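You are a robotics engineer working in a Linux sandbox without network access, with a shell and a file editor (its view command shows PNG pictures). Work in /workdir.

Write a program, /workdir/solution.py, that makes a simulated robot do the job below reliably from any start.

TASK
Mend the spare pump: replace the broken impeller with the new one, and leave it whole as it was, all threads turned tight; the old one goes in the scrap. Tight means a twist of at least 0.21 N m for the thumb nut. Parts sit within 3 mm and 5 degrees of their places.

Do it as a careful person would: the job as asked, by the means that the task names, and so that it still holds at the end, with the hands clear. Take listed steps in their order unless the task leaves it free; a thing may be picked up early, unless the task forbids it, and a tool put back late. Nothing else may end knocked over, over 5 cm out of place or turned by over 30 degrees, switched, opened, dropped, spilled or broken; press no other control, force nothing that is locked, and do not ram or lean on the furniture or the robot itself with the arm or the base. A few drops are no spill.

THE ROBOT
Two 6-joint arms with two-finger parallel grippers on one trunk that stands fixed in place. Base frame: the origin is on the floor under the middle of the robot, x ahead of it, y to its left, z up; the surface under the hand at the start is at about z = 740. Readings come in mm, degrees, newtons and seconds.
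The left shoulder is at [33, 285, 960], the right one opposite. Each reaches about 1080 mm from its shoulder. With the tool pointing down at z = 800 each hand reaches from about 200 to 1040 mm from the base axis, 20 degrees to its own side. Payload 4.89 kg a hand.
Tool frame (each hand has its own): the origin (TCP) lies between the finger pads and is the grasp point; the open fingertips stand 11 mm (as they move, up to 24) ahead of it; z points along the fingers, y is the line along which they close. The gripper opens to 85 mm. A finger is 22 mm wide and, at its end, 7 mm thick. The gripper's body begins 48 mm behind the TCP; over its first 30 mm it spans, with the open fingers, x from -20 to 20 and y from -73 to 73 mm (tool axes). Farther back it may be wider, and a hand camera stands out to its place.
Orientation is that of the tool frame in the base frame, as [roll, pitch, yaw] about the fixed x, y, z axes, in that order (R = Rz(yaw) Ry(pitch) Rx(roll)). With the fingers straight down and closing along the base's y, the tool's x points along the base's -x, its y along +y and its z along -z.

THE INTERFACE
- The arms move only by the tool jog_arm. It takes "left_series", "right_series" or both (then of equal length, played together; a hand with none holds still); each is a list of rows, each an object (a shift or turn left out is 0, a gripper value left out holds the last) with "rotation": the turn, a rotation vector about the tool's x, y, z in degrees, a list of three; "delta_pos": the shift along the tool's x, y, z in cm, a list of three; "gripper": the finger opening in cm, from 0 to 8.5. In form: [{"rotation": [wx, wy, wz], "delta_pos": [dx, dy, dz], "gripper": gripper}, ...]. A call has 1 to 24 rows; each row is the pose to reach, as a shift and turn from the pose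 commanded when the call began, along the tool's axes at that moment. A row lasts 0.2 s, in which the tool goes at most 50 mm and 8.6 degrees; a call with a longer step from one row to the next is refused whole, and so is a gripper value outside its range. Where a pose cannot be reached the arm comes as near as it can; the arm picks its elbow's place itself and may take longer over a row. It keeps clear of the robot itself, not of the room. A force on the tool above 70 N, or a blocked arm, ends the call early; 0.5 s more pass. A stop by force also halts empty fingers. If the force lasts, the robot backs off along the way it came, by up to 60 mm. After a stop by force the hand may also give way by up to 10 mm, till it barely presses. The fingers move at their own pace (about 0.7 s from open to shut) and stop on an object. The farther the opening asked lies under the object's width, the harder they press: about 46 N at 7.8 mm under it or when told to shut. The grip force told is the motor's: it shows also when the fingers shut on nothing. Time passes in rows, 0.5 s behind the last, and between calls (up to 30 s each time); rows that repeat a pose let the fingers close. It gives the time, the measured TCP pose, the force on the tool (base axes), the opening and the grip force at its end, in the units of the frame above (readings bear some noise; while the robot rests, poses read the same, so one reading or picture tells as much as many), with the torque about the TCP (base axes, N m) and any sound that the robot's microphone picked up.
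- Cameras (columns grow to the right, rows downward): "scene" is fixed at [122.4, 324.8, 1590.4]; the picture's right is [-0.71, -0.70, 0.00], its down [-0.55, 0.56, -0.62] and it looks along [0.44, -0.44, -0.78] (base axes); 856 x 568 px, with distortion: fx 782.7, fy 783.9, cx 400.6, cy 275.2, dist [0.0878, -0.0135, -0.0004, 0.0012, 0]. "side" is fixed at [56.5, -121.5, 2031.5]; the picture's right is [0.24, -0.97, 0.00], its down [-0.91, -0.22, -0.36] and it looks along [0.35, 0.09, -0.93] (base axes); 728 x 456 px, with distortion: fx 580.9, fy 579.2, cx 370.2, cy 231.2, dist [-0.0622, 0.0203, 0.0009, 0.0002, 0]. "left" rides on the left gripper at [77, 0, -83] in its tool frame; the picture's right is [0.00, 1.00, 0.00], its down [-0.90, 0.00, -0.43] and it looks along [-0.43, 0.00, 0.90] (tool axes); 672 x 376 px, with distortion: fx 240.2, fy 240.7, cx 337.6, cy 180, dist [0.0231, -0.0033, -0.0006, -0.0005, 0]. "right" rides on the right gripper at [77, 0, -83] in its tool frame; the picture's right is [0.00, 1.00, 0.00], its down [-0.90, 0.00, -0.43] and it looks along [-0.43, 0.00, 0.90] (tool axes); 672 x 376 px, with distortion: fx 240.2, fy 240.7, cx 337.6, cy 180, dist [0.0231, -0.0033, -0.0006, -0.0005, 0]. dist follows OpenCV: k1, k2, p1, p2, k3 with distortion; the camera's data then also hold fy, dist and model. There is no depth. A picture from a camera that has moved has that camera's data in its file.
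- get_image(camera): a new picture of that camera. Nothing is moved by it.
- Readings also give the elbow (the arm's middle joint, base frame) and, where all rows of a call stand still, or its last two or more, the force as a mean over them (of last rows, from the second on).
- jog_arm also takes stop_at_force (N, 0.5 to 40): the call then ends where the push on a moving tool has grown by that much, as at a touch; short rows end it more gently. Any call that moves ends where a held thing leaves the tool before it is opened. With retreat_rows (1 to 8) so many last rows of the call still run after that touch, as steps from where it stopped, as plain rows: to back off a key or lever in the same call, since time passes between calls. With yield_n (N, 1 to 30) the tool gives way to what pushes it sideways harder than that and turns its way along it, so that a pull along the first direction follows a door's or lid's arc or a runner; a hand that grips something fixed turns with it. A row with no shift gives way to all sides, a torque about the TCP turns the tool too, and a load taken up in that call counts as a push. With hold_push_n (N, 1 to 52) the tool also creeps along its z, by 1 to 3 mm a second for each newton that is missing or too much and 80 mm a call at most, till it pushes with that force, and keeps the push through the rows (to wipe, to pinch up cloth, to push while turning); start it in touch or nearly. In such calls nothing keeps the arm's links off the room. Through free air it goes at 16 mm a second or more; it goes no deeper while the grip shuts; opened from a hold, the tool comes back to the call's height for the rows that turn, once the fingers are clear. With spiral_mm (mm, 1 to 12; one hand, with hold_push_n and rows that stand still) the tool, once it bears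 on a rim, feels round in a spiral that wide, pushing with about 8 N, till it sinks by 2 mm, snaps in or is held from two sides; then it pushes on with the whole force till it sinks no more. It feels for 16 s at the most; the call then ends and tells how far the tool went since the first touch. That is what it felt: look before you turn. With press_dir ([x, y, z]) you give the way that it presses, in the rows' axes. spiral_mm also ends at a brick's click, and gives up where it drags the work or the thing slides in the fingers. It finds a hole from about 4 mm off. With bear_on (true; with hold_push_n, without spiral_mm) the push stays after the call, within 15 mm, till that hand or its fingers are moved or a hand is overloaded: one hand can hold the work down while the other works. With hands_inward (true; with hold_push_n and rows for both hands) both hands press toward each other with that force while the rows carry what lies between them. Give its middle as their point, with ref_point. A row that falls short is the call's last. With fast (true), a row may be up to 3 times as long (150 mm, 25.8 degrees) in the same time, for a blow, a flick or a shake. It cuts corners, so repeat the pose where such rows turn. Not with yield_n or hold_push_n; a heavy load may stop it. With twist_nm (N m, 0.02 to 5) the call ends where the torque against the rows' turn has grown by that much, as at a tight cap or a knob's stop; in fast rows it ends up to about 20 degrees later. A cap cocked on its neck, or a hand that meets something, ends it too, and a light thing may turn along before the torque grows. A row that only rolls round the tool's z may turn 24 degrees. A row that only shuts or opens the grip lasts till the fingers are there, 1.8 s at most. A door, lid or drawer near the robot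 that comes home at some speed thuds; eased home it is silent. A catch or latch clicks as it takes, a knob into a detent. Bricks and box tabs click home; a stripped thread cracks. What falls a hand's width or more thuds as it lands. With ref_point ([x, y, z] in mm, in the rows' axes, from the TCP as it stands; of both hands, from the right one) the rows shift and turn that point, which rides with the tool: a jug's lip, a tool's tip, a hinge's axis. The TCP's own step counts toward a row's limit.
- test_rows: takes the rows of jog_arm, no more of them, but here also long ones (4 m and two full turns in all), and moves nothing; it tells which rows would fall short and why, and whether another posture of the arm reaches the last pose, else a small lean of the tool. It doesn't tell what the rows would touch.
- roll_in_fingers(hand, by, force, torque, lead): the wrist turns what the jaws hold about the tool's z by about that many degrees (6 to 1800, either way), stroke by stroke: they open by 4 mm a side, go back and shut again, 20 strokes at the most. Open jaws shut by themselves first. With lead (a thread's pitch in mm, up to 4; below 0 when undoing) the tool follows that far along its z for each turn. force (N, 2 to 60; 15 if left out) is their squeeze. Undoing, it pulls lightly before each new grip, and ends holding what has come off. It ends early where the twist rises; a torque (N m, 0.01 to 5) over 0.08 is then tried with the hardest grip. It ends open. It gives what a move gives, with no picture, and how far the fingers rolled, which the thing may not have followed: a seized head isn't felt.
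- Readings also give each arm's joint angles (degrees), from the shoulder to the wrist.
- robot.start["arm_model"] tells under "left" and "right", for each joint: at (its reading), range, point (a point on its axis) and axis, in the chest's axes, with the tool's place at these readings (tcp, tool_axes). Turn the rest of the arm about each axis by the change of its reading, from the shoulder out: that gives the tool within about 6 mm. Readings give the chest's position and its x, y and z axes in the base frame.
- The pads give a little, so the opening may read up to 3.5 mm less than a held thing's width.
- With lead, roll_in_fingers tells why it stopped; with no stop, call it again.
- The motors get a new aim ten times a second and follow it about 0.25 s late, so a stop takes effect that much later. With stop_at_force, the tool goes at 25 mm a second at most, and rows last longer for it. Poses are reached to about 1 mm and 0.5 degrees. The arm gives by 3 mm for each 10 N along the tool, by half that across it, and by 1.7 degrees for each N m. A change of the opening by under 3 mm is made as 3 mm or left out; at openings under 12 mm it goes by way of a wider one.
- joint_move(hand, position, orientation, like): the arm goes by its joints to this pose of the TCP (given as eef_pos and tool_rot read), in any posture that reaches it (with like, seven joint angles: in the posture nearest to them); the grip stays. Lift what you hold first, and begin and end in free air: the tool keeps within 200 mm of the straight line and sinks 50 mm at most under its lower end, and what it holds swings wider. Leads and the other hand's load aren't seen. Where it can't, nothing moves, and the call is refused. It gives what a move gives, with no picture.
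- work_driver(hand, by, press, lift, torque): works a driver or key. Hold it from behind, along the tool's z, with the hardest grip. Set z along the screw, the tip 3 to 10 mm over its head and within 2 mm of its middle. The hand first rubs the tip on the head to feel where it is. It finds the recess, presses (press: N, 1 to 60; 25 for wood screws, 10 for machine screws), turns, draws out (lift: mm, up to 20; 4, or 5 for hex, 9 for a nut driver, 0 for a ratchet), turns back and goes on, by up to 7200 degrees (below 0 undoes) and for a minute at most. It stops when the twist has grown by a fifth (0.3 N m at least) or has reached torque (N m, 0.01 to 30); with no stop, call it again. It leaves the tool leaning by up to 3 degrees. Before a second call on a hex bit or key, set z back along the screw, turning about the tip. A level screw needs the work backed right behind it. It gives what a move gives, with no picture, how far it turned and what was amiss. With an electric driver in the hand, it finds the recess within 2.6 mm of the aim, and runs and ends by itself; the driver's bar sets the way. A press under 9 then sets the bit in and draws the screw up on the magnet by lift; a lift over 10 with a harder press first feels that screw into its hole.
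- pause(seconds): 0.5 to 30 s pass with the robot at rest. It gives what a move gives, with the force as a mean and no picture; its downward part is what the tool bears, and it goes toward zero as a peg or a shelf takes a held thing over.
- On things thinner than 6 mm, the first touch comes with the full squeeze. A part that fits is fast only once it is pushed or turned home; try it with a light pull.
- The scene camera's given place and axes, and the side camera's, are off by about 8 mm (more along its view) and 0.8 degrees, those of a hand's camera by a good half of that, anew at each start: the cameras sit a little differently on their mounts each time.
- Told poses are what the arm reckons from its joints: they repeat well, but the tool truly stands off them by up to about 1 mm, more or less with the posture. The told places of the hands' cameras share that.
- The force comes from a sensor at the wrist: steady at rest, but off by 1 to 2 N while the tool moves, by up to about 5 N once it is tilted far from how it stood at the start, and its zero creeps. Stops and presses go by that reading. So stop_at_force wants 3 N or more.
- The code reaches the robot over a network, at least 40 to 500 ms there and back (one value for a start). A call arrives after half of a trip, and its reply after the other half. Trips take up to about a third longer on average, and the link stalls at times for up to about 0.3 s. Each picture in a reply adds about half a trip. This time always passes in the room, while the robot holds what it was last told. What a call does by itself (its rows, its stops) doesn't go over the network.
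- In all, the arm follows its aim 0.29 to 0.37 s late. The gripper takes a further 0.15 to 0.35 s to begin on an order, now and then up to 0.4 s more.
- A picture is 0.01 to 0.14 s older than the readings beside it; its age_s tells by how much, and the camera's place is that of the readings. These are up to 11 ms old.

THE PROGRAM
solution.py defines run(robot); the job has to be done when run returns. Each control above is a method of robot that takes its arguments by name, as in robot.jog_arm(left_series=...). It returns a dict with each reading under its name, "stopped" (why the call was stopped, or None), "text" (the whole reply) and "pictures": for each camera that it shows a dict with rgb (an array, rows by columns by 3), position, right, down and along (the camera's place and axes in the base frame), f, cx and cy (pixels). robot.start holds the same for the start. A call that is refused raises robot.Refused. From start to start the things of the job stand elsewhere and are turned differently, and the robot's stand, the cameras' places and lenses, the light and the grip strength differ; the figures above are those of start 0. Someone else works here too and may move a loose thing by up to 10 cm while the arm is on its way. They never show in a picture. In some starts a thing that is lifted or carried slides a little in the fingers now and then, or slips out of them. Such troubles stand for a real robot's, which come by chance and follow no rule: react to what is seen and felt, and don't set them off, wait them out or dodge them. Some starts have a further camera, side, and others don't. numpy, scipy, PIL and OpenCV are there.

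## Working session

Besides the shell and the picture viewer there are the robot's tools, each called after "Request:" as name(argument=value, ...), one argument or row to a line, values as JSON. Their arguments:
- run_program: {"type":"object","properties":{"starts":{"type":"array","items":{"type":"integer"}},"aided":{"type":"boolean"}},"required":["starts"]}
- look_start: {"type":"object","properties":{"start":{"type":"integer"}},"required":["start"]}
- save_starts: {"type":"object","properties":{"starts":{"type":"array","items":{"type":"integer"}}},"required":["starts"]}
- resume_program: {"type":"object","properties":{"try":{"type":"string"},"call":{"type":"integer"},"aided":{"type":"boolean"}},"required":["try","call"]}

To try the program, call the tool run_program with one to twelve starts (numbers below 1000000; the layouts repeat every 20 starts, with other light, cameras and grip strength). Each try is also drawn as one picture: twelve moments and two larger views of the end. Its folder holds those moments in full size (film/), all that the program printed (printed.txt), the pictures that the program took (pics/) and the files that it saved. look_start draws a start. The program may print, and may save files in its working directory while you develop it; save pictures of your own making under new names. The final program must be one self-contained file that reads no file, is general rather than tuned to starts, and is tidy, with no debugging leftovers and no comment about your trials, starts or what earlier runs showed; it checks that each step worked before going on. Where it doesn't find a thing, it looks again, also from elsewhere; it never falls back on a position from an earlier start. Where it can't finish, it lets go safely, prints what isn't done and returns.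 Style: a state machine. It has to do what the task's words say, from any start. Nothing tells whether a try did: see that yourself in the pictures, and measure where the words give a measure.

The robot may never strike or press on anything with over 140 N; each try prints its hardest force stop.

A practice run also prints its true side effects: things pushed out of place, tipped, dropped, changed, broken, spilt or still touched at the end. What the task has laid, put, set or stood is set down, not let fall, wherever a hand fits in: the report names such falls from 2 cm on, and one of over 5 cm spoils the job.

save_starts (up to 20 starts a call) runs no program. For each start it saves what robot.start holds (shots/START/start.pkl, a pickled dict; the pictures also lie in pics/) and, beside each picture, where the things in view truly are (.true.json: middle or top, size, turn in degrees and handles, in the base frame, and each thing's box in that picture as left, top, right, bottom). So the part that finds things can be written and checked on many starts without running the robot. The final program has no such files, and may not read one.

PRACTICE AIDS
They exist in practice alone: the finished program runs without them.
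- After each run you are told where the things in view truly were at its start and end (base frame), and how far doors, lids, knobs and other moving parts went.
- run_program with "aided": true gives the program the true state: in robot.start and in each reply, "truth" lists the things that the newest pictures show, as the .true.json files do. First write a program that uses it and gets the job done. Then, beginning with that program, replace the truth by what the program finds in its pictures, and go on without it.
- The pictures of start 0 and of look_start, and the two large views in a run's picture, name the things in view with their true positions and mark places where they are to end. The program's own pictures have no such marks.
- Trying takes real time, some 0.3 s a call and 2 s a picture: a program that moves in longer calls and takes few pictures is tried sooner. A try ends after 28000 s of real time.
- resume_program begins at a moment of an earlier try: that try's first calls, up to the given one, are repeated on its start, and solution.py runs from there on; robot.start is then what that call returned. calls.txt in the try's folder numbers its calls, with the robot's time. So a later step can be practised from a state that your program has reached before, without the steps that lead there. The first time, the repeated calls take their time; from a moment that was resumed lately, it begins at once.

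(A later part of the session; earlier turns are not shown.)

```bash
cd /workdir; cat src/20_vision.py; cat runs/032_start118/pics/164_left.json
```

```text
# ---------------------------------------------------------------- pictures

def finger_reach(opening):
    """How far the fingertips stand beyond the grasp point."""
    return 23.5 - 12.5 * (opening / 85) ** 2.3


def finger_blocks(opening):
    """Convex blocks, in the hand's frame, that enclose the fingers at this opening."""
    half, tip = opening / 2, -finger_reach(opening)
    blocks = [box((-20, 20), (-45, 45), (62, 75))]
    for side in (1, -1):
        blocks.append(box((-11.5, 11.5), (side * (half + 0.5), side * (half + 8)), (tip + 0.5, tip + 40)))
        blocks.append(np.r_[box((-8, 8), (side * (half + 5), side * (half + 14)), (tip + 4,)),
                            box((-10, 10), (side * (half + 5), side * (half + 21)), (tip + 40,))])
        blocks.append(np.r_[box((-15, 15), (side * (half + 1), side * (half + 22)), (tip + 38, tip + 56)),
                            box((-20, 20), (side * 8, side * (half * 0.45 + 52)), (62, 75))])
    return blocks


class View:
    """A picture of the hand camera, with the camera's corrected pose and the fingers masked."""

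    def __init__(self, picture, hand, opening, mount):
        self.told = frame(picture['position'], np.array([picture['right'], picture['down'], picture['along']]).T)
        self.focal = np.array([picture['f'], picture.get('fy', picture['f'])])
        self.middle = np.array([picture['cx'], picture['cy']])
        self.dist = np.array(picture.get('dist', [0.0] * 5), float)
        self.hand, self.opening = hand, opening
        self.rgb = np.asarray(picture['rgb'], np.float32)
        self.tone = cv2.GaussianBlur(self.rgb, (0, 0), 0.7)
        slope = np.hypot(*np.gradient(self.tone, axis=(0, 1)))
        self.grain = float(np.percentile(norm(slope, axis=2), 35)) + 0.1
        self.correct(mount)

    def correct(self, mount):
        self.camera = self.told @ mount
        self.clear = np.ones(self.rgb.shape[:2], np.float32)
        for block in finger_blocks(self.opening):
            self.paint(self.clear, carry(self.hand, block), 0)
        self.clear[:2] = self.clear[-2:] = self.clear[:, :2] = self.clear[:, -2:] = 0

    def without(self, bodies):
        """The same view with these convex bodies masked too."""
        view = copy(self)
        view.clear = self.clear.copy()
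        for body in bodies:
            view.paint(view.clear, body, 0)
        return view

    def by_redness(self):
        """The same view with edges only where red ends, and so none at shadows."""
        view, (red, green, _) = copy(self), self.tone.transpose(2, 0, 1)
        view.tone, view.grain = np.dstack([(red - green) / (red + green + 8)] * 3), 0.02
        return view

    def project(self, points, camera=None):
        q = carry(inv(self.camera if camera is None else camera), points)
        xy = np.clip(q[..., :2] / np.maximum(q[..., 2:], 1.0), -2.2, 2.2)
        x, y = xy[..., 0], xy[..., 1]
        k1, k2, p1, p2, k3 = self.dist
        r2 = np.minimum(x * x + y * y, 3.0)
        gain = 1 + r2 * (k1 + r2 * (k2 + r2 * k3))
        bent = np.stack([x * gain + 2 * p1 * x * y + p2 * (r2 + 2 * x * x),
                         y * gain + 2 * p2 * x * y + p1 * (r2 + 2 * y * y)], -1)
        return bent * self.focal + self.middle

    def rays(self, pixels):
        matrix = np.array([[self.focal[0], 0, self.middle[0]], [0, self.focal[1], self.middle[1]], [0, 0, 1]])
        xy = cv2.undistortPoints(np.asarray(pixels, float).reshape(-1, 1, 2), matrix, self.dist)[:, 0]
        rays = np.c_[xy, np.ones(len(xy))] @ self.camera[:3, :3].T
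        return rays / norm(rays, axis=1, keepdims=True)

    def paint(self, image, points, value):
        """Fills the outline of a convex body."""
        hull = cv2.convexHull(np.round(self.project(points) * 16).astype(np.int32))
        cv2.fillConvexPoly(image, hull, value, shift=4)

    @staticmethod
    def sample(image, pixels):
        pixels = np.asarray(pixels, np.float32)
        flat = pixels.reshape(len(pixels), -1, 2)
        values = cv2.remap(image, flat[..., 0], flat[..., 1], cv2.INTER_LINEAR)
        return values.reshape(pixels.shape[:-1] + image.shape[2:])

    def sees(self, points):
        return self.sample(self.clear, self.project(points)) > 0.99

    def colours(self, points):
        """The colours at those of the points that are in view."""
        return self.sample(self.rgb, self.project(points))[self.sees(points)]


# ---------------------------------------------------------------- edge models

class Shape:
    """Sample points on a part's level edges, and the cylinders that may hide them.

    The part's frame has its origin in the middle of its foot. An edge joins a wall to a top (face 1) or an
    underside (face -1). It counts where it is an outline, and with `crease` also where both faces show."""

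    def __init__(self):
        self.points, self.normals = np.zeros((0, 3)), np.zeros((0, 3))
        self.faces, self.creases = np.zeros(0), np.zeros(0, bool)
        self.solids, self.flanks = [], []

    def edge(self, points, normals, face=1, crease=False):
        self.points, self.normals = np.r_[self.points, points], np.r_[self.normals, normals]
        self.faces = np.r_[self.faces, np.broadcast_to(face, len(points))]
        self.creases = np.r_[self.creases, np.broadcast_to(crease, len(points))]
        return self

    def circle(self, radius, z, count, face=1, crease=False):
        return self.edge(ring(radius, z, count), ring(1, 0, count), face, crease)

    def hole(self, radius, z, count, centre=(0, 0), face=1):
        return self.edge(ring(radius, z, count, centre), -ring(1, 0, count), face, True)

    def solid(self, radius, low, high, flank=0):
        self.solids.append((np.zeros(2), radius, low, high))
        self.flanks += [(radius, z) for z in np.linspace(low, high, flank + 2)[1:-1]]
        return self

    def add(self, other, offset):
        self.solids += [(c + offset[:2], r, low + offset[2], high + offset[2]) for c, r, low, high in other.solids]
        return self.edge(other.points + offset, other.normals, other.faces, other.creases)

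    def outline(self, eye, pose):
        """The edge points that can be seen from here, and their tangents, in the part's frame."""
        eye = carry(inv(pose), eye)
        sight = eye - self.points
        wall = np.sum(sight * self.normals, 1) > 0.03 * norm(sight, axis=1)
        face = sight[:, 2] * self.faces > 0
        shown = np.where(self.creases, face, wall != face)
        points, tangents = [self.points[shown]], [np.cross([0, 0, 1], self.normals[shown])]
        for radius, z in self.flanks:
            if norm(eye[:2]) > radius:
                angles = np.arctan2(eye[1], eye[0]) + np.array([1, -1]) * np.arccos(radius / norm(eye[:2]))
                points.append(np.c_[radius * np.cos(angles), radius * np.sin(angles), [z, z]])
                tangents.append([[0, 0, 1]] * 2)
        points, tangents = np.concatenate(points), np.concatenate(tangents)
        keep, sight = np.ones(len(points), bool), eye - points
        for centre, radius, low, high in self.solids:
            off = points[:, :2] - centre
            ends = np.maximum(np.sort((np.array([low, high]) - points[:, 2:]) / (sight[:, 2:] + 1e-9)), 0)
            nearest = np.clip(-np.sum(off * sight[:, :2], 1) / (np.sum(sight[:, :2] ** 2, 1) + 1e-9), *ends.T)
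            passes = norm(off + nearest[:, None] * sight[:, :2], axis=1) > radius - 0.3
            keep &= passes | (ends[:, 1] - ends[:, 0] < 1e-4)
        return points[keep], tangents[keep]


class Match:
    """The edges that a view shows near a shape's outline."""

    def __init__(self, view, shape, pose, reach):
        points, tangents = shape.outline(view.camera[:3, 3], pose)
        seen = view.sees(carry(pose, points))
        self.view, self.points, tangents, self.share = view, points[seen], tangents[seen], seen.mean()
        if not len(self.points):
            self.pixels = self.across = np.zeros((0, 2))
            self.weight = self.offset = np.zeros(0)
            return
        pixels = view.project(carry(pose, self.points))
        along = view.project(carry(pose, self.points + 0.2 * tangents)) - pixels
        along /= norm(along, axis=1, keepdims=True) + 1e-9
        self.across = along[:, ::-1] * [1, -1]
        steps = np.arange(-reach - 1, reach + 1.01, 0.5)
        spots = pixels[:, None] + steps[:, None] * self.across[:, None]
        lines = [view.sample(view.tone, spots + side * along[:, None]) for side in (-1, 0, 1)]
        profile = sum(lines) / 3
        slope = norm(profile[:, 2:] - profile[:, :-2], axis=2)
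        skew = norm(lines[2] - lines[0], axis=2)[:, 1:-1] / 2
        before, here, after = slope[:, :-2], slope[:, 1:-1], slope[:, 2:]
        steps = steps[2:-2]
        good = (here >= before) & (here > after) & (skew[:, 1:-1] < 0.5 * here)
        good &= view.sample(view.clear, spots[:, 2:-2]) > 0.99
        strength = good * here ** 2 / (here ** 2 + (3 * view.grain) ** 2)
        best = np.argmax(strength * here ** 0.3 * np.exp(-0.5 * (steps / (0.7 * reach)) ** 2), 1)
        a, b, c = (v[np.arange(len(best)), best] for v in (before, here, after))
        self.offset = steps[best] + 0.25 * np.clip((a - c) / np.minimum(a - 2 * b + c, -1e-9), -1, 1)
        self.weight = strength[np.arange(len(best)), best]
        self.pixels = pixels + self.offset[:, None] * self.across

    def errors(self, pose, camera=None):
        return np.sum((self.view.project(carry(pose, self.points), camera) - self.pixels) * self.across, 1)

    def quality(self, slack=0.9):
        """The share of the visible outline that the picture bears out."""
        return float(np.sum(self.weight * np.exp(-0.5 * (self.offset / slack) ** 2)) / max(len(self.weight), 12))


def robust_fit(errors, weight, start, leeway, scale):
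    """Gauss-Newton steps on pixel errors; leeway is each unknown's prior spread about zero (0 fixes it)."""
    x, free = np.array(start, float), np.flatnonzero(leeway)
    for _ in range(3):
        e = errors(x)
        slopes = np.array([(errors(x + 0.01 * np.eye(len(x))[i]) - e) / 0.01 for i in free]).T
        w = weight / (1 + (e / scale) ** 2) ** 2
        prior = 1 / np.asarray(leeway, float)[free] ** 2
        curvature = slopes.T @ (w[:, None] * slopes) + np.diag(prior)
        x[free] -= np.linalg.solve(curvature, slopes.T @ (w * e) + prior * x[free])
    return x


def refine(views, shape, pose, leeway, reaches=(4, 3, 2, 1.5), held=False):
    """Fits a shape's pose to the views' edges and returns it with its quality. A held pose is in the hand's frame."""
    bases = [view.hand if held else np.eye(4) for view in views]
    x = np.zeros(6)
    for reach in reaches:
        matches = [Match(view, shape, base @ nudged(pose, x), reach) for view, base in zip(views, bases)]
        weight = np.concatenate([m.weight for m in matches])
        x = robust_fit(lambda v: np.concatenate([m.errors(base @ nudged(pose, v)) for m, base in zip(matches, bases)]),
                       weight, x, leeway, 0.6 * reach)
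    pose = nudged(pose, x)
    return pose, float(np.median([Match(view, shape, base @ pose, 2).quality() for view, base in zip(views, bases)]))


def best_of(fits):
    return max(fits, key=lambda fit: fit[1], default=(None, 0.0))


def plan_view(view, image, centre, half, z, cell):
    """The image as seen from straight above on the plane at height z; rows run along x, columns along y."""
    steps = np.arange(-half, half + cell / 2, cell)
    x, y = np.meshgrid(centre[0] + steps, centre[1] + steps, indexing='ij')
    return view.sample(image, view.project(np.stack([x, y, np.full_like(x, z)], -1)))


def scan(view, shape, poses, reach, count):
    """Slides these poses, which share one place, level through the view, and returns the likeliest results."""
    centre, eye = poses[0][:3, 3], view.camera[:3, 3]
    cell = float(np.clip(norm(eye - centre) / view.focal[0], 0.8, 2.0))
    rim, span = int((norm(shape.points, axis=1).max() + 30) / cell), int(reach / cell)

    @lru_cache(None)
    def edges(z):
        """How much the plan view at this height looks like an edge, for each of eight directions."""
        half = (rim + span) * cell
        clear = cv2.erode(plan_view(view, view.clear, centre, half, z, cell), np.ones((3, 3))) > 0.99
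        gx, gy = np.gradient(plan_view(view, view.tone, centre, half, z, cell), axis=(0, 1))
        power = np.sum(gx * gx + gy * gy, 2) + (4 * view.grain) ** 2
        field = np.dstack([np.sum(gy * gy - gx * gx, 2), np.sum(-2 * gx * gy, 2)]) * (clear / power)[..., None]
        field = cv2.GaussianBlur(field.astype(np.float32), (0, 0), 0.9)
        return [field @ way for way in ring(1, 0, 8)[:, :2].astype(np.float32)]

    size = 2 * span + 1
    best, choice = np.full((size, size), -1, np.float32), np.zeros((size, size), int)
    for index, pose in enumerate(poses):
        points, tangents = shape.outline(eye, pose)
        points, tangents = carry(pose, points), tangents @ pose[:3, :3].T
        rays = (points - eye) / (points[:, 2:] - eye[2])
        heights = np.round(points[:, 2] / 3) * 3
        cells = np.round((points + rays * (heights - points[:, 2])[:, None] - centre) / cell).astype(int) + rim
        flat = tangents - rays * tangents[:, 2:]
        ways = np.round(np.arctan2(flat[:, 1], flat[:, 0]) * 8 / np.pi).astype(int) % 8
        votes = np.zeros_like(best)
        for z, way, (i, j, _) in zip(heights, ways, np.clip(cells, 0, 2 * rim)):
            votes += edges(z)[way][i:i + size, j:j + size]
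        votes /= len(points)
        choice[votes > best] = index
        best = np.maximum(best, votes)
    peaks = sorted(np.argwhere(best == cv2.dilate(best, np.ones((9, 9)))), key=lambda peak: -best[tuple(peak)])
    return [nudged(poses[choice[i, j]], np.array([i - span, j - span, 0, 0, 0, 0]) * cell) for i, j in peaks[:count]]


def triangulate(views, shape, pose):
    """Fits a pose that the first view has shown, at a doubtful distance, to all views: with its tilt kept, and free."""
    eye = views[0].camera[:3, 3]
    ray = (pose[:3, 3] - eye) / norm(pose[:3, 3] - eye)
    guess = max((frame(pose[:3, 3] + step * ray, pose[:3, :3]) for step in np.arange(-21, 22, 3.5)),
                key=lambda guess: sum(Match(view, shape, guess, 3).quality(2) for view in views[1:]))
    return [refine(views, shape, guess, (5, 5, 5, tilt, tilt, 10), (4, 3, 2, 2, 1.5)) for tilt in (0, 10)]
{"position": [384.1, 9.3, 1074.2], "right": [0.0008, 1.0, -0.0003], "down": [0.9021, -0.0006, 0.4317], "along": [0.4317, -0.0006, -0.9021], "f": 240.2, "cx": 337.6, "cy": 180.0, "fy": 240.7, "dist": [0.0231, -0.0033, -0.0006, -0.0005, 0], "model": "radial", "age_s": 0.045}
```

```bash
cd /workdir; cat dev/off.py; cat dev/mk.sh; cat dev/spy.py; cat dev/chaos3.py; cat dev/t18.py
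```

```text
from vt import *
class FakeRobot:
    start = pickle.load(open('/workdir/shots/0/start.pkl', 'rb')); Refused = KeyError
    def test_rows(s, **k): return {"text": ""}
def mender(S):
    m = Mender(FakeRobot()); idx = [s['i'] for s in S if 'map_table' in s['by']]
    m.pump = S[idx[0]]['pump']; m.mount = S[idx[0]]['mount']
    m.map_table = lambda: setattr(m, 'table', TableMap([view_of(S[i]) for i in idx[:2]], m.pump)); m.search = lambda p: None
    m.survey(); m.idx = idx
    return m
def truth(s, name): return [t for t in s['truth'] if name in t['name']]
#!/bin/bash
cd /workdir; cat src/*.py > solution.py
[ "$1" = dev ] && cat dev/spy.py >> solution.py
[ -n "$2" ] && cat "$2" >> solution.py
python3 -c "import ast;ast.parse(open('solution.py').read())" && python3 -c "exec(open('solution.py').read().replace(\"open('dev.txt', 'w')\",'None'))" && wc -l solution.py


# ================= development harness (not part of the final program) =================
import pickle, traceback, builtins, inspect, time as _time
_LOG = open('dev.txt', 'w')
def note(*a):
    builtins.print(*a, file=_LOG, flush=True)
def print(*a):
    builtins.print(*a)
    if a[0].startswith('Setback'): M = Dev.me; note('!! SETBACK', M.robot.n, M.robot.time, M.state, M.part and M.part.name, *a, [(t['name'], t['centre'], t['yaw'], t['tilt']) for t in M.robot.truth])
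def r1(a, n=1): return np.round(np.asarray(a, float), n).tolist()
def show(T): return f'{r1(T[:3, 3])} yaw {yaw_of(T):.1f} tilt {tilt_of(T):.1f}'
def mid(kind, T): return f'c{r1(carry(T, [0, 0, kind.height / 2]))} yaw {yaw_of(T):.1f} tilt {tilt_of(T):.1f}'
_NAMES = ('nut', 'impeller', 'cover', 'strainer', 'tray')
CHAOS = None
RNG = np.random.default_rng(0)
class Spy:
    def __init__(s, robot):
        s._r = robot; s.start = robot.start; s.Refused = robot.Refused; s.n = 0; s.truth = []; s.time = 0; s.m = None; s.see(robot.start)
    def near(s, kind, p):
        c = [t for t in s.truth if kind in t['name'] and 'centre' in t]
        return min(c, key=lambda t: norm(np.array(t['centre']) - p)) if c else None
    def see(s, r):
        if 'truth' in r: s.truth = [t for t in r['truth'] if any(n in t['name'] for n in _NAMES) and 'centre' in t]
        if 'left_eef_pos' not in r: return
        s.time = r['time']
        if r['stopped'] and 'changed by' not in r['stopped'] and 'torque grew' not in r['stopped']: note('   ##', s.n, r['time'], r['stopped'], r['left_eef_pos'])
        for line in r['text'].splitlines():
            if 'out of reach' in line: note('   ##', s.n, line[:170], r['left_joint angles'], r['right_joint angles'])
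        if r.get('heard'): note('   ## heard', s.n, r['time'], r['heard'])
    def __getattr__(s, name):
        def f(**kw):
            if name == 'jog_arm' and CHAOS and 'left_series' in kw and s.m.hold is not None and s.m.hand is s.m.left and len(kw) == 1 and CHAOS(s.m, kw['left_series']):
                rows = kw['left_series']; k = int(RNG.integers(1, len(rows) + 1)); rows = [dict(x) for x in rows[:k]]
                for x in rows[-2:]: x['gripper'] = min(s.m.left.opening + 25, 85) / 10
                s._r.jog_arm(left_series=rows); r = dict(s._r.jog_arm(left_series=[{'gripper': 0}])); s.n += 2
                r['stopped'] = 'CHAOS held thing left the tool'; s.see(r); return r
            r = getattr(s._r, name)(**kw); s.n += 1; s.see(r)
            if name == 'jog_arm' and s.m is not None:
                h = 'left' if 'left_series' in kw else 'right'
                t = s.near('nut' if s.m.part is None else s.m.key(s.m.part), np.array(r[h + '_eef_pos']))
                note('      .', s.n, r['time'], h[0], r[h + '_eef_pos'], 'yaw %.1f' % (wrap(r[h + '_tool_rot'][2] - 180)), 'F', r[h + '_wrist_force'], 'T', r[h + '_torque'][2], 'w', r[h + '_grip_width'], 'g', r[h + '_finger_force'], 'STOP' if r['stopped'] else '', t and (t['centre'], t['yaw'], t['tilt']))
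            return r
        return f
class Dev(Mender):
    def __init__(s, robot):
        super().__init__(robot); robot.m = Dev.me = s; s.shots = []; s.state = ''; s.q = 0
    def key(s, part): return {'left thumb nut': 'nut', 'right thumb nut': 'nut'}.get(part.name, part.name)
    def true(s, part, p):
        t = s.robot.near(s.key(part), p)
        return t and (t['centre'], t['yaw'], t['tilt'])
    def look(s):
        v = super().look()
        s.shots.append(dict(n=s.robot.n, state=s.state, by=[f.function for f in inspect.stack()[1:6]], part=s.part and s.part.name, hand=s.left.pose, opening=s.left.opening, mount=s.mount, truth=s.robot.truth, pump=s.pump, hold=s.hold, pose=s.part and s.part.pose, table=s.table and s.table.colour, parts={p.name: (p.pose, p.where) for p in s.parts + [s.tray] if p}))
        pickle.dump(s.shots, open('shots.pkl', 'wb'))
        return v
    def could_be(s, part, view, pose):
        ok = super().could_be(part, view, pose); c = view.colours(carry(pose, part.kind.core)); m = Match(view, part.kind.shape, pose, 2)
        note('      . cand', len(s.shots) - 1, part.name, ok, 'q %.2f share %.2f' % (m.quality(), m.share), mid(part.kind, pose), len(c) > 3 and r1(s.table.tint(c), 2))
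        return ok
    def sightings(s, part, view, centre, reach, level):
        t = _time.process_time(); f = sorted(super().sightings(part, view, centre, reach, level), key=lambda f: -f[1])
        if f: note('   sight', len(s.shots) - 1, part.name, 'level', level, '%.1fs' % (_time.process_time() - t), r1([q for p, q in f[:4]], 2), mid(part.kind, f[0][0]))
        return f
    def examine(s, part, view, pose):
        p, q = super().examine(part, view, pose); note('   examine', len(s.shots) - 1, '%.2f' % q, mid(part.kind, p), 'true', s.true(part, p[:3, 3])); return p, q
    def settle(s, part, pose):
        super().settle(part, pose); note('   found', part.name, part.where, mid(part.kind, part.pose), 'true', s.true(part, pose[:3, 3]))
    def confirm(s):
        b = s.part.pose; super().confirm(); p = s.part.pose
        note('   confirm', len(s.shots) - 1, mid(s.part.kind, p), 'shift', r1(p[:3, 3] - b[:3, 3]), 'true', s.true(s.part, p[:3, 3]))
    def plan_grasp(s):
        n = s.robot.n; super().plan_grasp(); p = s.part.pose @ s.way
        note('   plan', s.robot.n - n, 'back' if s.grip is s.part.kind.back_grip else 'top', 'lean %.0f' % tilt_of(s.way), show(p), 'room', r1(s.table.hand_room(p, s.grip.opening, s.obstacles())))
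    def choose_spot(s):
        p = super().choose_spot(); note('   spot', r1(p[:2, 3] - s.pump[:2, 3])); return p
    def gauge(s):
        ok = super().gauge(); c = s.carried()
        note('   gauge', len(s.shots) - 1, ok, s.part.name, show(s.hold), 'w', s.hand.opening, '=>', mid(s.part.kind, c), 'true', s.true(s.part, c[:3, 3]))
        return ok
    def height_off_seat(s, part):
        h = super().height_off_seat(part); note('   off seat', len(s.shots) - 1, h and round(h, 1), s.true(part, part.seat[:3, 3])); return h
    def enter(s, pose):
        ok = super().enter(pose); note('   enter', s.part.name, ok, 'rel seat', r1(s.carried()[:3, 3] - s.part.seat[:3, 3])); return ok
    def run(s):
        for name in STATES:
            def wrapped(name=name, f=getattr(s, name)):
                s.state = name; note(f'{s.robot.n} {s.robot.time} {name} {s.part and s.part.name}')
                out = f()
                if name == 'calibrate': note('   pump', show(s.pump), 'mount', r1(s.mount[:3, 3]), np.round(Rotation.from_matrix(s.mount[:3, :3]).as_rotvec(degrees=True), 2), 'true', s.robot.near('cover', s.pump[:3, 3]))
                return out
            setattr(s, name, wrapped)
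        super().run()
STATES = 'find_pump calibrate survey locate approach grasp unscrew lift hand_over lay_down scrap fit press_home check_seat screw_on tighten recover give_up finish'.split()
def run(robot):
    global RNG
    RNG = np.random.default_rng(int(abs(sum(robot.start['left_eef_pos'])) * 10))
    try: Dev(Spy(robot)).run()
    except Exception:
        note(traceback.format_exc()); builtins.print(traceback.format_exc()[-600:])
_drops = {}
def CHAOS(m, rows):
    # drops near the end of the way to the pump, and in the descent over it
    key = (m.part.name, m.goal)
    if m.state == 'fit' and apart(m.left.aim, m.pump) < 70 and key not in _drops and len(rows) > 1:
        _drops[key] = 1; m.effort = 0
        return True
    if m.state in ('lay_down', 'scrap') and apart(m.left.aim, m.pump) < 70 and key not in _drops and len(rows) > 5 and np.hypot(*rows[-1]['delta_pos'][:2]) > 5:
        _drops[key] = 1; m.effort = 0; del rows[int(RNG.integers(2, 5)):]
        return True
from off import *
S = shots('027_start30'); m = mender(S); part = m.parts[3]; part.where = 'lost'; m.part = part
COVER.tilts, COVER.leans = (0, 180), (12, 25, 162)
for i0 in (89, 95):
    vs = [view_of(S[i]) for i in range(i0, i0 + 3)]
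    f = sorted(m.sightings(part, vs[0], np.array([330, 20.]), 140, 0), key=lambda f: -f[1])
    ims = []
    for p, q in f[:5]:
        r = triangulate([m.masked(part, v, 740) for v in vs], COVER.shape, p)
        print(i0, '%.2f' % q, show(p), '->', [('%.2f' % b, round(tilt_of(a))) for a, b in r])
        ims.append(draw(vs[0], [(COVER.shape, r[1][0])], zoom=3, size=260, half=75, label='%.2f %d' % (r[1][1], tilt_of(r[1][0]))))
sheet(ims, 5)
```

```bash
cd /workdir; cat src/40_hand.py; cat src/00_head.py src/10_geometry.py
```

```text
# ---------------------------------------------------------------- the hand

class Trouble(Exception):
    """A step that did not work."""


class OutOfReach(Trouble):
    """The arm went as near to its goal as it could."""


class Hand:
    """One arm. Its poses have z pointing up the hand and y along the fingers' closing line, so that a hand
    that points straight down is `upright`. The arm sticks a little round its aim, so moves count from the aim."""

    FLIP = frame(turn=np.diag([-1.0, 1.0, -1.0]))

    def __init__(self, robot, side):
        self.robot, self.side = robot, side
        self.shoulder, self.home = SHOULDERS[side], upright(HOMES[side])
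        self.held_width = None
        self.read(robot.start)
        self.aim, self.yaw = self.pose, yaw_of(self.pose)

    def read(self, reply):
        side = self.side
        turn = Rotation.from_euler('xyz', reply[side + '_tool_rot'], degrees=True).as_matrix()
        self.pose = frame(reply[side + '_eef_pos'], turn) @ self.FLIP
        self.force = np.array(reply[side + '_wrist_force'], float)
        self.twist = float(reply[side + '_torque'][2])
        self.opening = float(reply[side + '_grip_width'])
        self.stopped = reply.get('stopped') or ''

    def set_aim(self, pose, near):
        self.aim, self.yaw = pose, near + wrap(yaw_of(pose) - near)

    def send(self, rows, end, yaw, **options):
        """Plays rows that end at this pose and yaw. True if they ran to their end."""
        start, start_yaw = self.aim, self.yaw
        try:
            reply = self.robot.jog_arm(**{self.side + '_series': rows}, **options)
        except self.robot.Refused as refusal:
            raise Trouble(f'a move was refused: {refusal}')
        self.read(reply)
        if 'on the row' in self.stopped:
            line = end[:3, 3] - start[:3, 3]
            share = (self.pose[:3, 3] - start[:3, 3]) @ line / max(line @ line, 1e-9)
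            self.set_aim(self.between(start, start_yaw, end, yaw, share), start_yaw + share * (yaw - start_yaw))
        elif self.stopped or 'hold_push_n' in options:
            self.set_aim(self.pose, (start_yaw + yaw) / 2)
        else:
            self.set_aim(end, yaw)
        if self.held_width and ('left the tool' in self.stopped or self.opening < self.held_width - 6):
            self.held_width = None
            raise Trouble('the part left the fingers')
        return not self.stopped

    @staticmethod
    def lean(pose, yaw):
        return Rotation.from_matrix(spin(z=-yaw) @ pose[:3, :3]).as_rotvec(degrees=True)

    def between(self, a, a_yaw, b, b_yaw, share):
        lean = (1 - share) * self.lean(a, a_yaw) + share * self.lean(b, b_yaw)
        return frame(a[:3, 3] + share * (b[:3, 3] - a[:3, 3]), spin(z=a_yaw + share * (b_yaw - a_yaw)) @ spin(*lean))

    def row(self, pose, opening=None):
        step = inv(self.aim @ self.FLIP) @ pose @ self.FLIP
        row = {'delta_pos': (step[:3, 3] / 10).tolist(),
               'rotation': Rotation.from_matrix(step[:3, :3]).as_rotvec(degrees=True).tolist()}
        return row if opening is None else {**row, 'gripper': opening / 10}

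    def yaw_range(self, place):
        """The yaws that the wrist can take up here."""
        heading = np.degrees(np.arctan2(place[1] - self.shoulder[1], place[0] - self.shoulder[0]))
        return heading - 166, heading + 166

    def can_turn_to(self, pose):
        low, high = self.yaw_range(pose[:3, 3])
        return (yaw_of(pose) - low) % 360 < high - low

    def wound(self, pose, start):
        """The pose's yaw as the wrist gets to it from this one."""
        low, high = self.yaw_range(pose[:3, 3])
        yaws = start + wrap(yaw_of(pose) - start) + np.array([0, 360, -360])
        return yaws[np.argmin(np.maximum(np.maximum(low - yaws, yaws - high), 0))]

    def can_follow(self, poses):
        """Whether the arm can go through these poses without meeting a limit or the robot itself."""
        rows, start, start_yaw = [], self.aim, self.yaw
        for pose in poses:
            yaw = self.wound(pose, start_yaw)
            rows += [self.row(self.between(start, start_yaw, pose, yaw, share)) for share in (0.25, 0.5, 0.75, 1)]
            start, start_yaw = pose, yaw
        for before, row in zip(rows, rows[1:]):     # a turn past 180 degrees has to go on the same way round
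            turn = np.array(row['rotation'])
            ways = turn, turn * (1 - 360 / max(norm(turn), 1))
            row['rotation'] = min(ways, key=lambda way: norm(way - before['rotation'])).tolist()
        try:
            return 'fall short' not in self.robot.test_rows(**{self.side + '_series': rows})['text']
        except self.robot.Refused:
            return False

    def move(self, goal, step=40.0, opening=None, rest=0, **options):
        """Moves in a straight line by this much a row. True if nothing stopped it."""
        yaw = self.wound(goal, self.yaw)
        while True:
            turn = np.hypot(yaw - self.yaw, norm(self.lean(goal, yaw) - self.lean(self.aim, self.yaw)))
            needed = max(1, int(np.ceil(max(norm(goal[:3, 3] - self.aim[:3, 3]) / step, turn / 8))))
            count = min(needed, 21)
            poses = [self.between(self.aim, self.yaw, goal, yaw, (i + 1) / needed) for i in range(count)]
            poses += poses[-1:] * (rest if count == needed else 0)
            if not self.send([self.row(pose, opening) for pose in poses], poses[-1],
                             self.yaw + count / needed * (yaw - self.yaw), **options):
                return False
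            if count == needed:
                return True

    def go(self, goal, step=40.0, opening=None, **options):
        """Moves through free air and checks that the hand got there."""
        for _ in range(3):
            if not self.move(goal, step, opening, 1, **options):
                raise Trouble(f'the hand was stopped on its way: {self.stopped}')
            off = np.r_[self.pose[:3, 3] - self.aim[:3, 3],
                        Rotation.from_matrix(self.pose[:3, :3] @ self.aim[:3, :3].T).as_rotvec(degrees=True)]
            there = norm(off[:3]) < 2 and norm(off[3:]) < 1.5
            self.set_aim(nudged(self.aim, off * (0.3 if there else 1)), self.yaw)
            if there:
                return
        raise OutOfReach('the hand cannot reach its goal')

    def feel(self, goal, step=2.0, force=4.0):
        """Moves gently until something is touched. True if it was."""
        return not self.move(goal, step, rest=1, stop_at_force=force)

    def roll(self, yaw, opening=None, press=0.0, rise=0.0, rest=1, **options):
        """Sets the fingers, rolls the upright hand about its own axis, pressed down so far, and then rises."""
        turn = yaw - self.yaw
        count = max(1, int(np.ceil(abs(turn) / 23.5)))
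        rows = [] if opening is None else [{'gripper': opening / 10}]
        rows += [{'delta_pos': [0, 0, press / 10]}] if press else []
        rows += [{'rotation': [0, 0, -turn * (i + 1) / count], 'delta_pos': [0, 0, press / 10]} for i in range(count)]
        rows += [{'rotation': [0, 0, -turn], 'delta_pos': [0, 0, (press - rise) / 10]}] * rest
        return self.send(rows, self.aim @ upright([0, 0, rise - press], turn), yaw, **options)

    def set_fingers(self, opening):
        self.held_width = None
        self.send([{'gripper': opening / 10}], self.aim, self.yaw)

    def take(self, width):
        """Shuts the fingers. True if they hold something this wide; else they are opened again."""
        self.set_fingers(0)
        if abs(self.opening - width) > 3:
            self.release()
            return False
        self.held_width = self.opening
        return True

    def release(self):
        self.set_fingers(min(self.opening + 14, 85))

    def park(self):
        """Draws the open hand back and takes it to its own side."""
        if apart(self.aim, self.home) > 5:
            self.move(backed(self.aim, 70), 15)
            self.set_aim(self.pose, self.yaw)
            with suppress(OutOfReach):
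                self.go(raised(self.aim, max(self.home[2, 3] - self.aim[2, 3], 0)))
            self.go(self.home)
"""Mends the spare pump: swaps its broken impeller for the new one and closes it again, tight.

The left hand does the work and sees through its own camera, whose seat is calibrated on the pump. Things are found
by fitting models of their edges to the pictures. The thumb nuts, the strainer and the cover are laid on bare table,
the broken impeller goes in the scrap tray, the new one is pressed on to the shaft, and the rest goes back in reverse
order. A part that has slipped or been moved is searched for; the right hand helps to stand up one that has toppled.

Lengths are in mm, angles in degrees, forces in N and twists in N m. Poses are 4 x 4 matrices in the base frame.
"""
from contextlib import suppress
from copy import copy
from dataclasses import dataclass
from functools import lru_cache

import cv2
import numpy as np
from scipy.spatial.transform import Rotation

TABLE = 740.0               # its height, roughly; the pump's views refine it
SHOULDERS = {'left': (33, 285), 'right': (33, -285)}
HOMES = {'left': (380, 520, TABLE + 380), 'right': (370, -700, TABLE + 380)}    # clear of the other arm's work
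PITCH = 1.0                 # of the studs
PULL = 6.0                  # the lift that tries a nut's thread
TWIST = 0.34                # aimed at, well over the 0.21 N m asked
LEAST_TWIST = 0.25          # enough, where the fingers slip on the knob before that
SURE = 0.62                 # the share of an outline that, borne out, ends a search
PATIENCE = 14               # looks for the part and setbacks allowed in one job


# ---------------------------------------------------------------- geometry

def frame(place=(0, 0, 0), turn=np.eye(3)):
    pose = np.eye(4)
    pose[:3, :3], pose[:3, 3] = turn, place
    return pose


def spin(x=0.0, y=0.0, z=0.0):
    return Rotation.from_rotvec([x, y, z], degrees=True).as_matrix()


def upright(place, yaw=0.0):
    return frame(place, spin(z=yaw))


def nudged(pose, step):
    """The pose shifted by step[:3] and turned about its own origin by step[3:]."""
    return frame(pose[:3, 3] + step[:3], spin(*step[3:]) @ pose[:3, :3])


def raised(pose, height):
    return frame(pose[:3, 3] + [0, 0, height], pose[:3, :3])


def backed(pose, distance):
    """The pose drawn back along its own axis."""
    return pose @ frame([0, 0, distance])


def apart(a, b):
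    """The level distance between two poses."""
    return float(norm(a[:2, 3] - b[:2, 3]))


def carry(pose, points):
    return np.asarray(points, float) @ pose[:3, :3].T + pose[:3, 3]


def yaw_of(pose):
    return np.degrees(np.arctan2(-pose[0, 1], pose[1, 1]))


def tilt_of(pose):
    return np.degrees(np.arccos(np.clip(pose[2, 2], -1, 1)))


def wrap(angle, period=360.0):
    return (angle + period / 2) % period - period / 2


def ring(radius, z, count=24, centre=(0, 0)):
    a = np.linspace(0, 2 * np.pi, count, endpoint=False)
    return np.c_[centre[0] + radius * np.cos(a), centre[1] + radius * np.sin(a), np.full(count, float(z))]


def box(xs, ys, zs):
    return np.array([[x, y, z] for x in xs for y in ys for z in zs], float)


norm, inv = np.linalg.norm, np.linalg.inv
```

```bash
cd /workdir; cp solution.py old/final_032.py; cp -r src old/src_032; dev/mk.sh dev
```

```text
1552 solution.py
```

Request:
run_program(
  starts=[118],
  aided=true,
)

```text
start 118: the program ran to its end; ended at 899 s after 398 calls; force stops 0; side effects: none; picture: runs/033_start118/film.png
truly, at the start (base frame, mm): new impeller middle [594.0, 169.0, 754.0], turned -92.0 degrees; pump cover middle [420.0, 10.0, 890.0], turned -90.0 degrees; intake strainer middle [420.0, 10.0, 897.0], turned -90.0 degrees; thumb nut middle [420.0, 66.0, 907.0], turned -90.0 degrees; thumb nut middle [420.0, -46.0, 907.0], turned -90.0 degrees; scrap top [476.0, -177.0, 744.0], turned -72.0 degrees; leaflet middle [670.0, -124.0, 873.0], turned -89.0 degrees; scrap tray middle [476.0, -177.0, 752.0], turned -72.0 degrees; red two-by-two brick middle [441.0, -299.0, 752.0], turned 91.0 degrees; black round brick middle [436.0, -354.0, 752.0], turned 87.0 degrees
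truly, at the end (base frame, mm): new impeller middle [420.0, 10.0, 876.0], turned -92.0 degrees; pump cover middle [420.0, 10.0, 890.0], turned -90.0 degrees; intake strainer middle [420.0, 10.0, 897.0], turned -90.0 degrees; thumb nut middle [420.0, 66.0, 907.0], turned -132.0 degrees; thumb nut middle [420.0, -46.0, 907.0], turned -132.0 degrees; broken impeller middle [475.0, -176.0, 758.0], turned -90.0 degrees; scrap top [476.0, -177.0, 744.0], turned -72.0 degrees; scrap tray middle [476.0, -177.0, 752.0], turned -72.0 degrees; leaflet middle [670.0, -124.0, 873.0], turned -89.0 degrees; grey base plate middle [351.0, -623.0, 745.0], turned 90.0 degrees; leaflet middle [674.0, -685.0, 873.0], turned -90.0 degrees; red two-by-two brick middle [441.0, -299.0, 752.0], turned 91.0 degrees; white two-by-two building plate middle [326.0, -303.0, 745.0], turned 91.0 degrees; yellow two-by-two brick middle [445.0, -462.0, 752.0], turned -89.0 degrees
left thumb nut: laid aside
right thumb nut: laid aside
strainer: laid aside
cover: laid aside
broken impeller: put in the scrap
new impeller: fitted
cover: fitted
strainer: fitted
right thumb nut: fitted
left thumb nut: fitted
The right thumb nut has borne 0.34 N m.
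right thumb nut: turned tight
The left thumb nut has borne 0.39 N m.
left thumb nut: turned tight
broken impeller: put in the scrap
The pump is mended, and the broken impeller is in the scrap.
```

```bash
cd /workdir; dev/mk.sh; cmp solution.py old/final_032.py && echo same; cat dev/vt.py; ls runs/033_start118; grep -v '^      \.' runs/033_start118/dev.txt | head -30
```

```text
1452 solution.py
same
import sys, json, pickle, glob, time, os
sys.path.insert(0, '/workdir/dev')
from PIL import Image
from cam import load
for f in sorted(glob.glob('/workdir/src/*.py')): exec(compile(open(f).read(), f, 'exec'))
_cache = {}
def shots(run):
    if run not in _cache:
        S = pickle.load(open(f'/workdir/runs/{run}/shots.pkl', 'rb'))
        files = sorted([f for f in glob.glob(f'/workdir/runs/{run}/pics/*_left.png')], key=lambda f: int(os.path.basename(f).split('_')[0]))[1:]
        for i, (s, f) in enumerate(zip(S, files)): s['file'] = f; s['i'] = i; s['run'] = run
        _cache[run] = [s for s in S if 'file' in s]
    return _cache[run]
def view_of(s, mount=None):
    return View(load(s['file']), s['hand'], s['opening'], s['mount'] if mount is None else mount)
def r1(a, n=1): return np.round(np.asarray(a, float), n).tolist()
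def show(T): return f'{r1(T[:3, 3])} yaw {yaw_of(T):.1f} tilt {tilt_of(T):.1f}'
def draw(view, items, zoom=3, half=None, size=None, label='', gain=True):
    im = view.rgb.copy()
    if gain: im = 255 * (im / 255) ** 0.7
    im = cv2.resize(im.clip(0, 255).astype(np.uint8), None, fx=zoom, fy=zoom, interpolation=cv2.INTER_CUBIC)
    cs, _ = cv2.findContours(cv2.resize((view.clear < .5).astype(np.uint8), None, fx=zoom, fy=zoom, interpolation=cv2.INTER_NEAREST), cv2.RETR_LIST, cv2.CHAIN_APPROX_NONE)
    cv2.drawContours(im, cs, -1, (255, 0, 255), 1)
    mid = None
    for shape, pose in items:
        m = Match(view, shape, pose, 2)
        if not len(m.points): continue
        px = view.project(carry(pose, m.points))
        if mid is None: mid = (px.max(0) + px.min(0)) / 2; ext = (px.max(0) - px.min(0)).max() / 2
        for p, w, o in zip(px, m.weight, m.offset):
            q = w * np.exp(-.5 * (o / .9) ** 2)
            cv2.circle(im, tuple(np.round((p + .5) * zoom - .5).astype(int)), 1, (0, 255, 0) if q > .5 else (255, 0, 0), -1)
    if size:
        if mid is None: mid, ext = np.array([336, 188]), 150
        h = int((half or ext + 12) * zoom); im = cv2.getRectSubPix(im, (2 * h, 2 * h), tuple(float(a) for a in mid * zoom)); im = cv2.resize(im, (size, size), interpolation=cv2.INTER_AREA if 2 * h > size else cv2.INTER_CUBIC)
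    cv2.putText(im, label, (3, 13), 0, .45, (255, 255, 0), 1)
    return im
def sheet(ims, cols, out='/workdir/v/a.png'):
    while len(ims) % cols: ims.append(np.zeros_like(ims[0]))
    Image.fromarray(np.vstack([np.hstack(ims[i:i + cols]) for i in range(0, len(ims), cols)])).save(out)
NOM = np.array([[6e-4, -.9029, -.4298, 76.1], [1, 1.4e-3, -1.5e-3, .1], [1.9e-3, -.4298, .9029, -82.2], [0, 0, 0, 1]])
def old_view(path, opening, mount=np.eye(4)):
    c = load(path)
    told = frame(c['position'], np.array([c['right'], c['down'], c['along']]).T)
    return View(c, told @ inv(NOM) @ frame(turn=np.diag([-1., 1, -1])), opening, mount)
calls.txt
dev.txt
film
film.png
pics
printed.txt
shots.pkl
solution.py
0 0.0 find_pump None
5 9.2 calibrate None
   pump [420.3, 9.5, 741.4] yaw 0.0 tilt 0.0 mount [-1.6, 2.2, 1.1] [0.13 0.11 0.25] true {'name': 'pump cover', 'centre': [420.0, 10.0, 890.0], 'size': [136.0, 136.0, 21.0], 'yaw': -90.0, 'tilt': 0, 'foot_top_z': [880.0, 901.0]}
18 36.8 survey None
   sight 11 new impeller level 0 1.1s [0.89, 0.72, 0.5, 0.5] c[594.8, 168.9, 755.8] yaw -1.7 tilt 0.0
   found new impeller loose c[594.8, 168.9, 755.9] yaw -0.0 tilt 0.0 true ([594.0, 169.0, 754.0], -92.0, 0)
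   sight 12 scrap tray level 0 0.1s [0.88] c[476.6, -176.2, 753.9] yaw 17.7 tilt 0.0
   found scrap tray loose c[476.6, -176.2, 753.9] yaw 17.7 tilt 0.0 true ([476.0, -177.0, 752.0], -72.0, 0)
30 55.5 approach left thumb nut
   spot [-112.0, -120.0]
35 63.4 grasp left thumb nut
37 67.4 unscrew left thumb nut
60 143.8 lift left thumb nut
61 145.8 lay_down left thumb nut
   spot [-112.0, -120.0]
   gauge 15 True left thumb nut [0.6, 0.0, -43.2] yaw -0.0 tilt 0.6 w 27.8 => c[309.6, -110.7, 803.7] yaw -0.1 tilt 0.6 true ([309.0, -110.0, 802.0], -128.0, 0)
   confirm 16 c[309.0, -110.7, 758.4] yaw -0.0 tilt 0.0 shift [-0.1, -0.1, 0.1] true ([309.0, -110.0, 757.0], -128.0, 0)
72 170.0 approach right thumb nut
   spot [40.0, 160.0]
78 179.8 grasp right thumb nut
80 183.9 unscrew right thumb nut
103 261.4 lift right thumb nut
104 263.5 lay_down right thumb nut
   spot [40.0, 160.0]
   gauge 19 True right thumb nut [1.1, 0.1, -43.4] yaw 0.0 tilt 0.2 w 28.1 => c[461.1, 169.5, 804.1] yaw 0.3 tilt 0.3 true ([461.0, 170.0, 802.0], -125.0, 0)
   confirm 20 c[460.0, 169.5, 758.4] yaw -0.0 tilt 0.0 shift [0.1, -0.2, 0.0] true ([460.0, 170.0, 757.0], -125.0, 0)
115 287.4 approach strainer
   spot [-136.0, 0.0]
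122 299.4 grasp strainer
125 305.7 lift strainer
```

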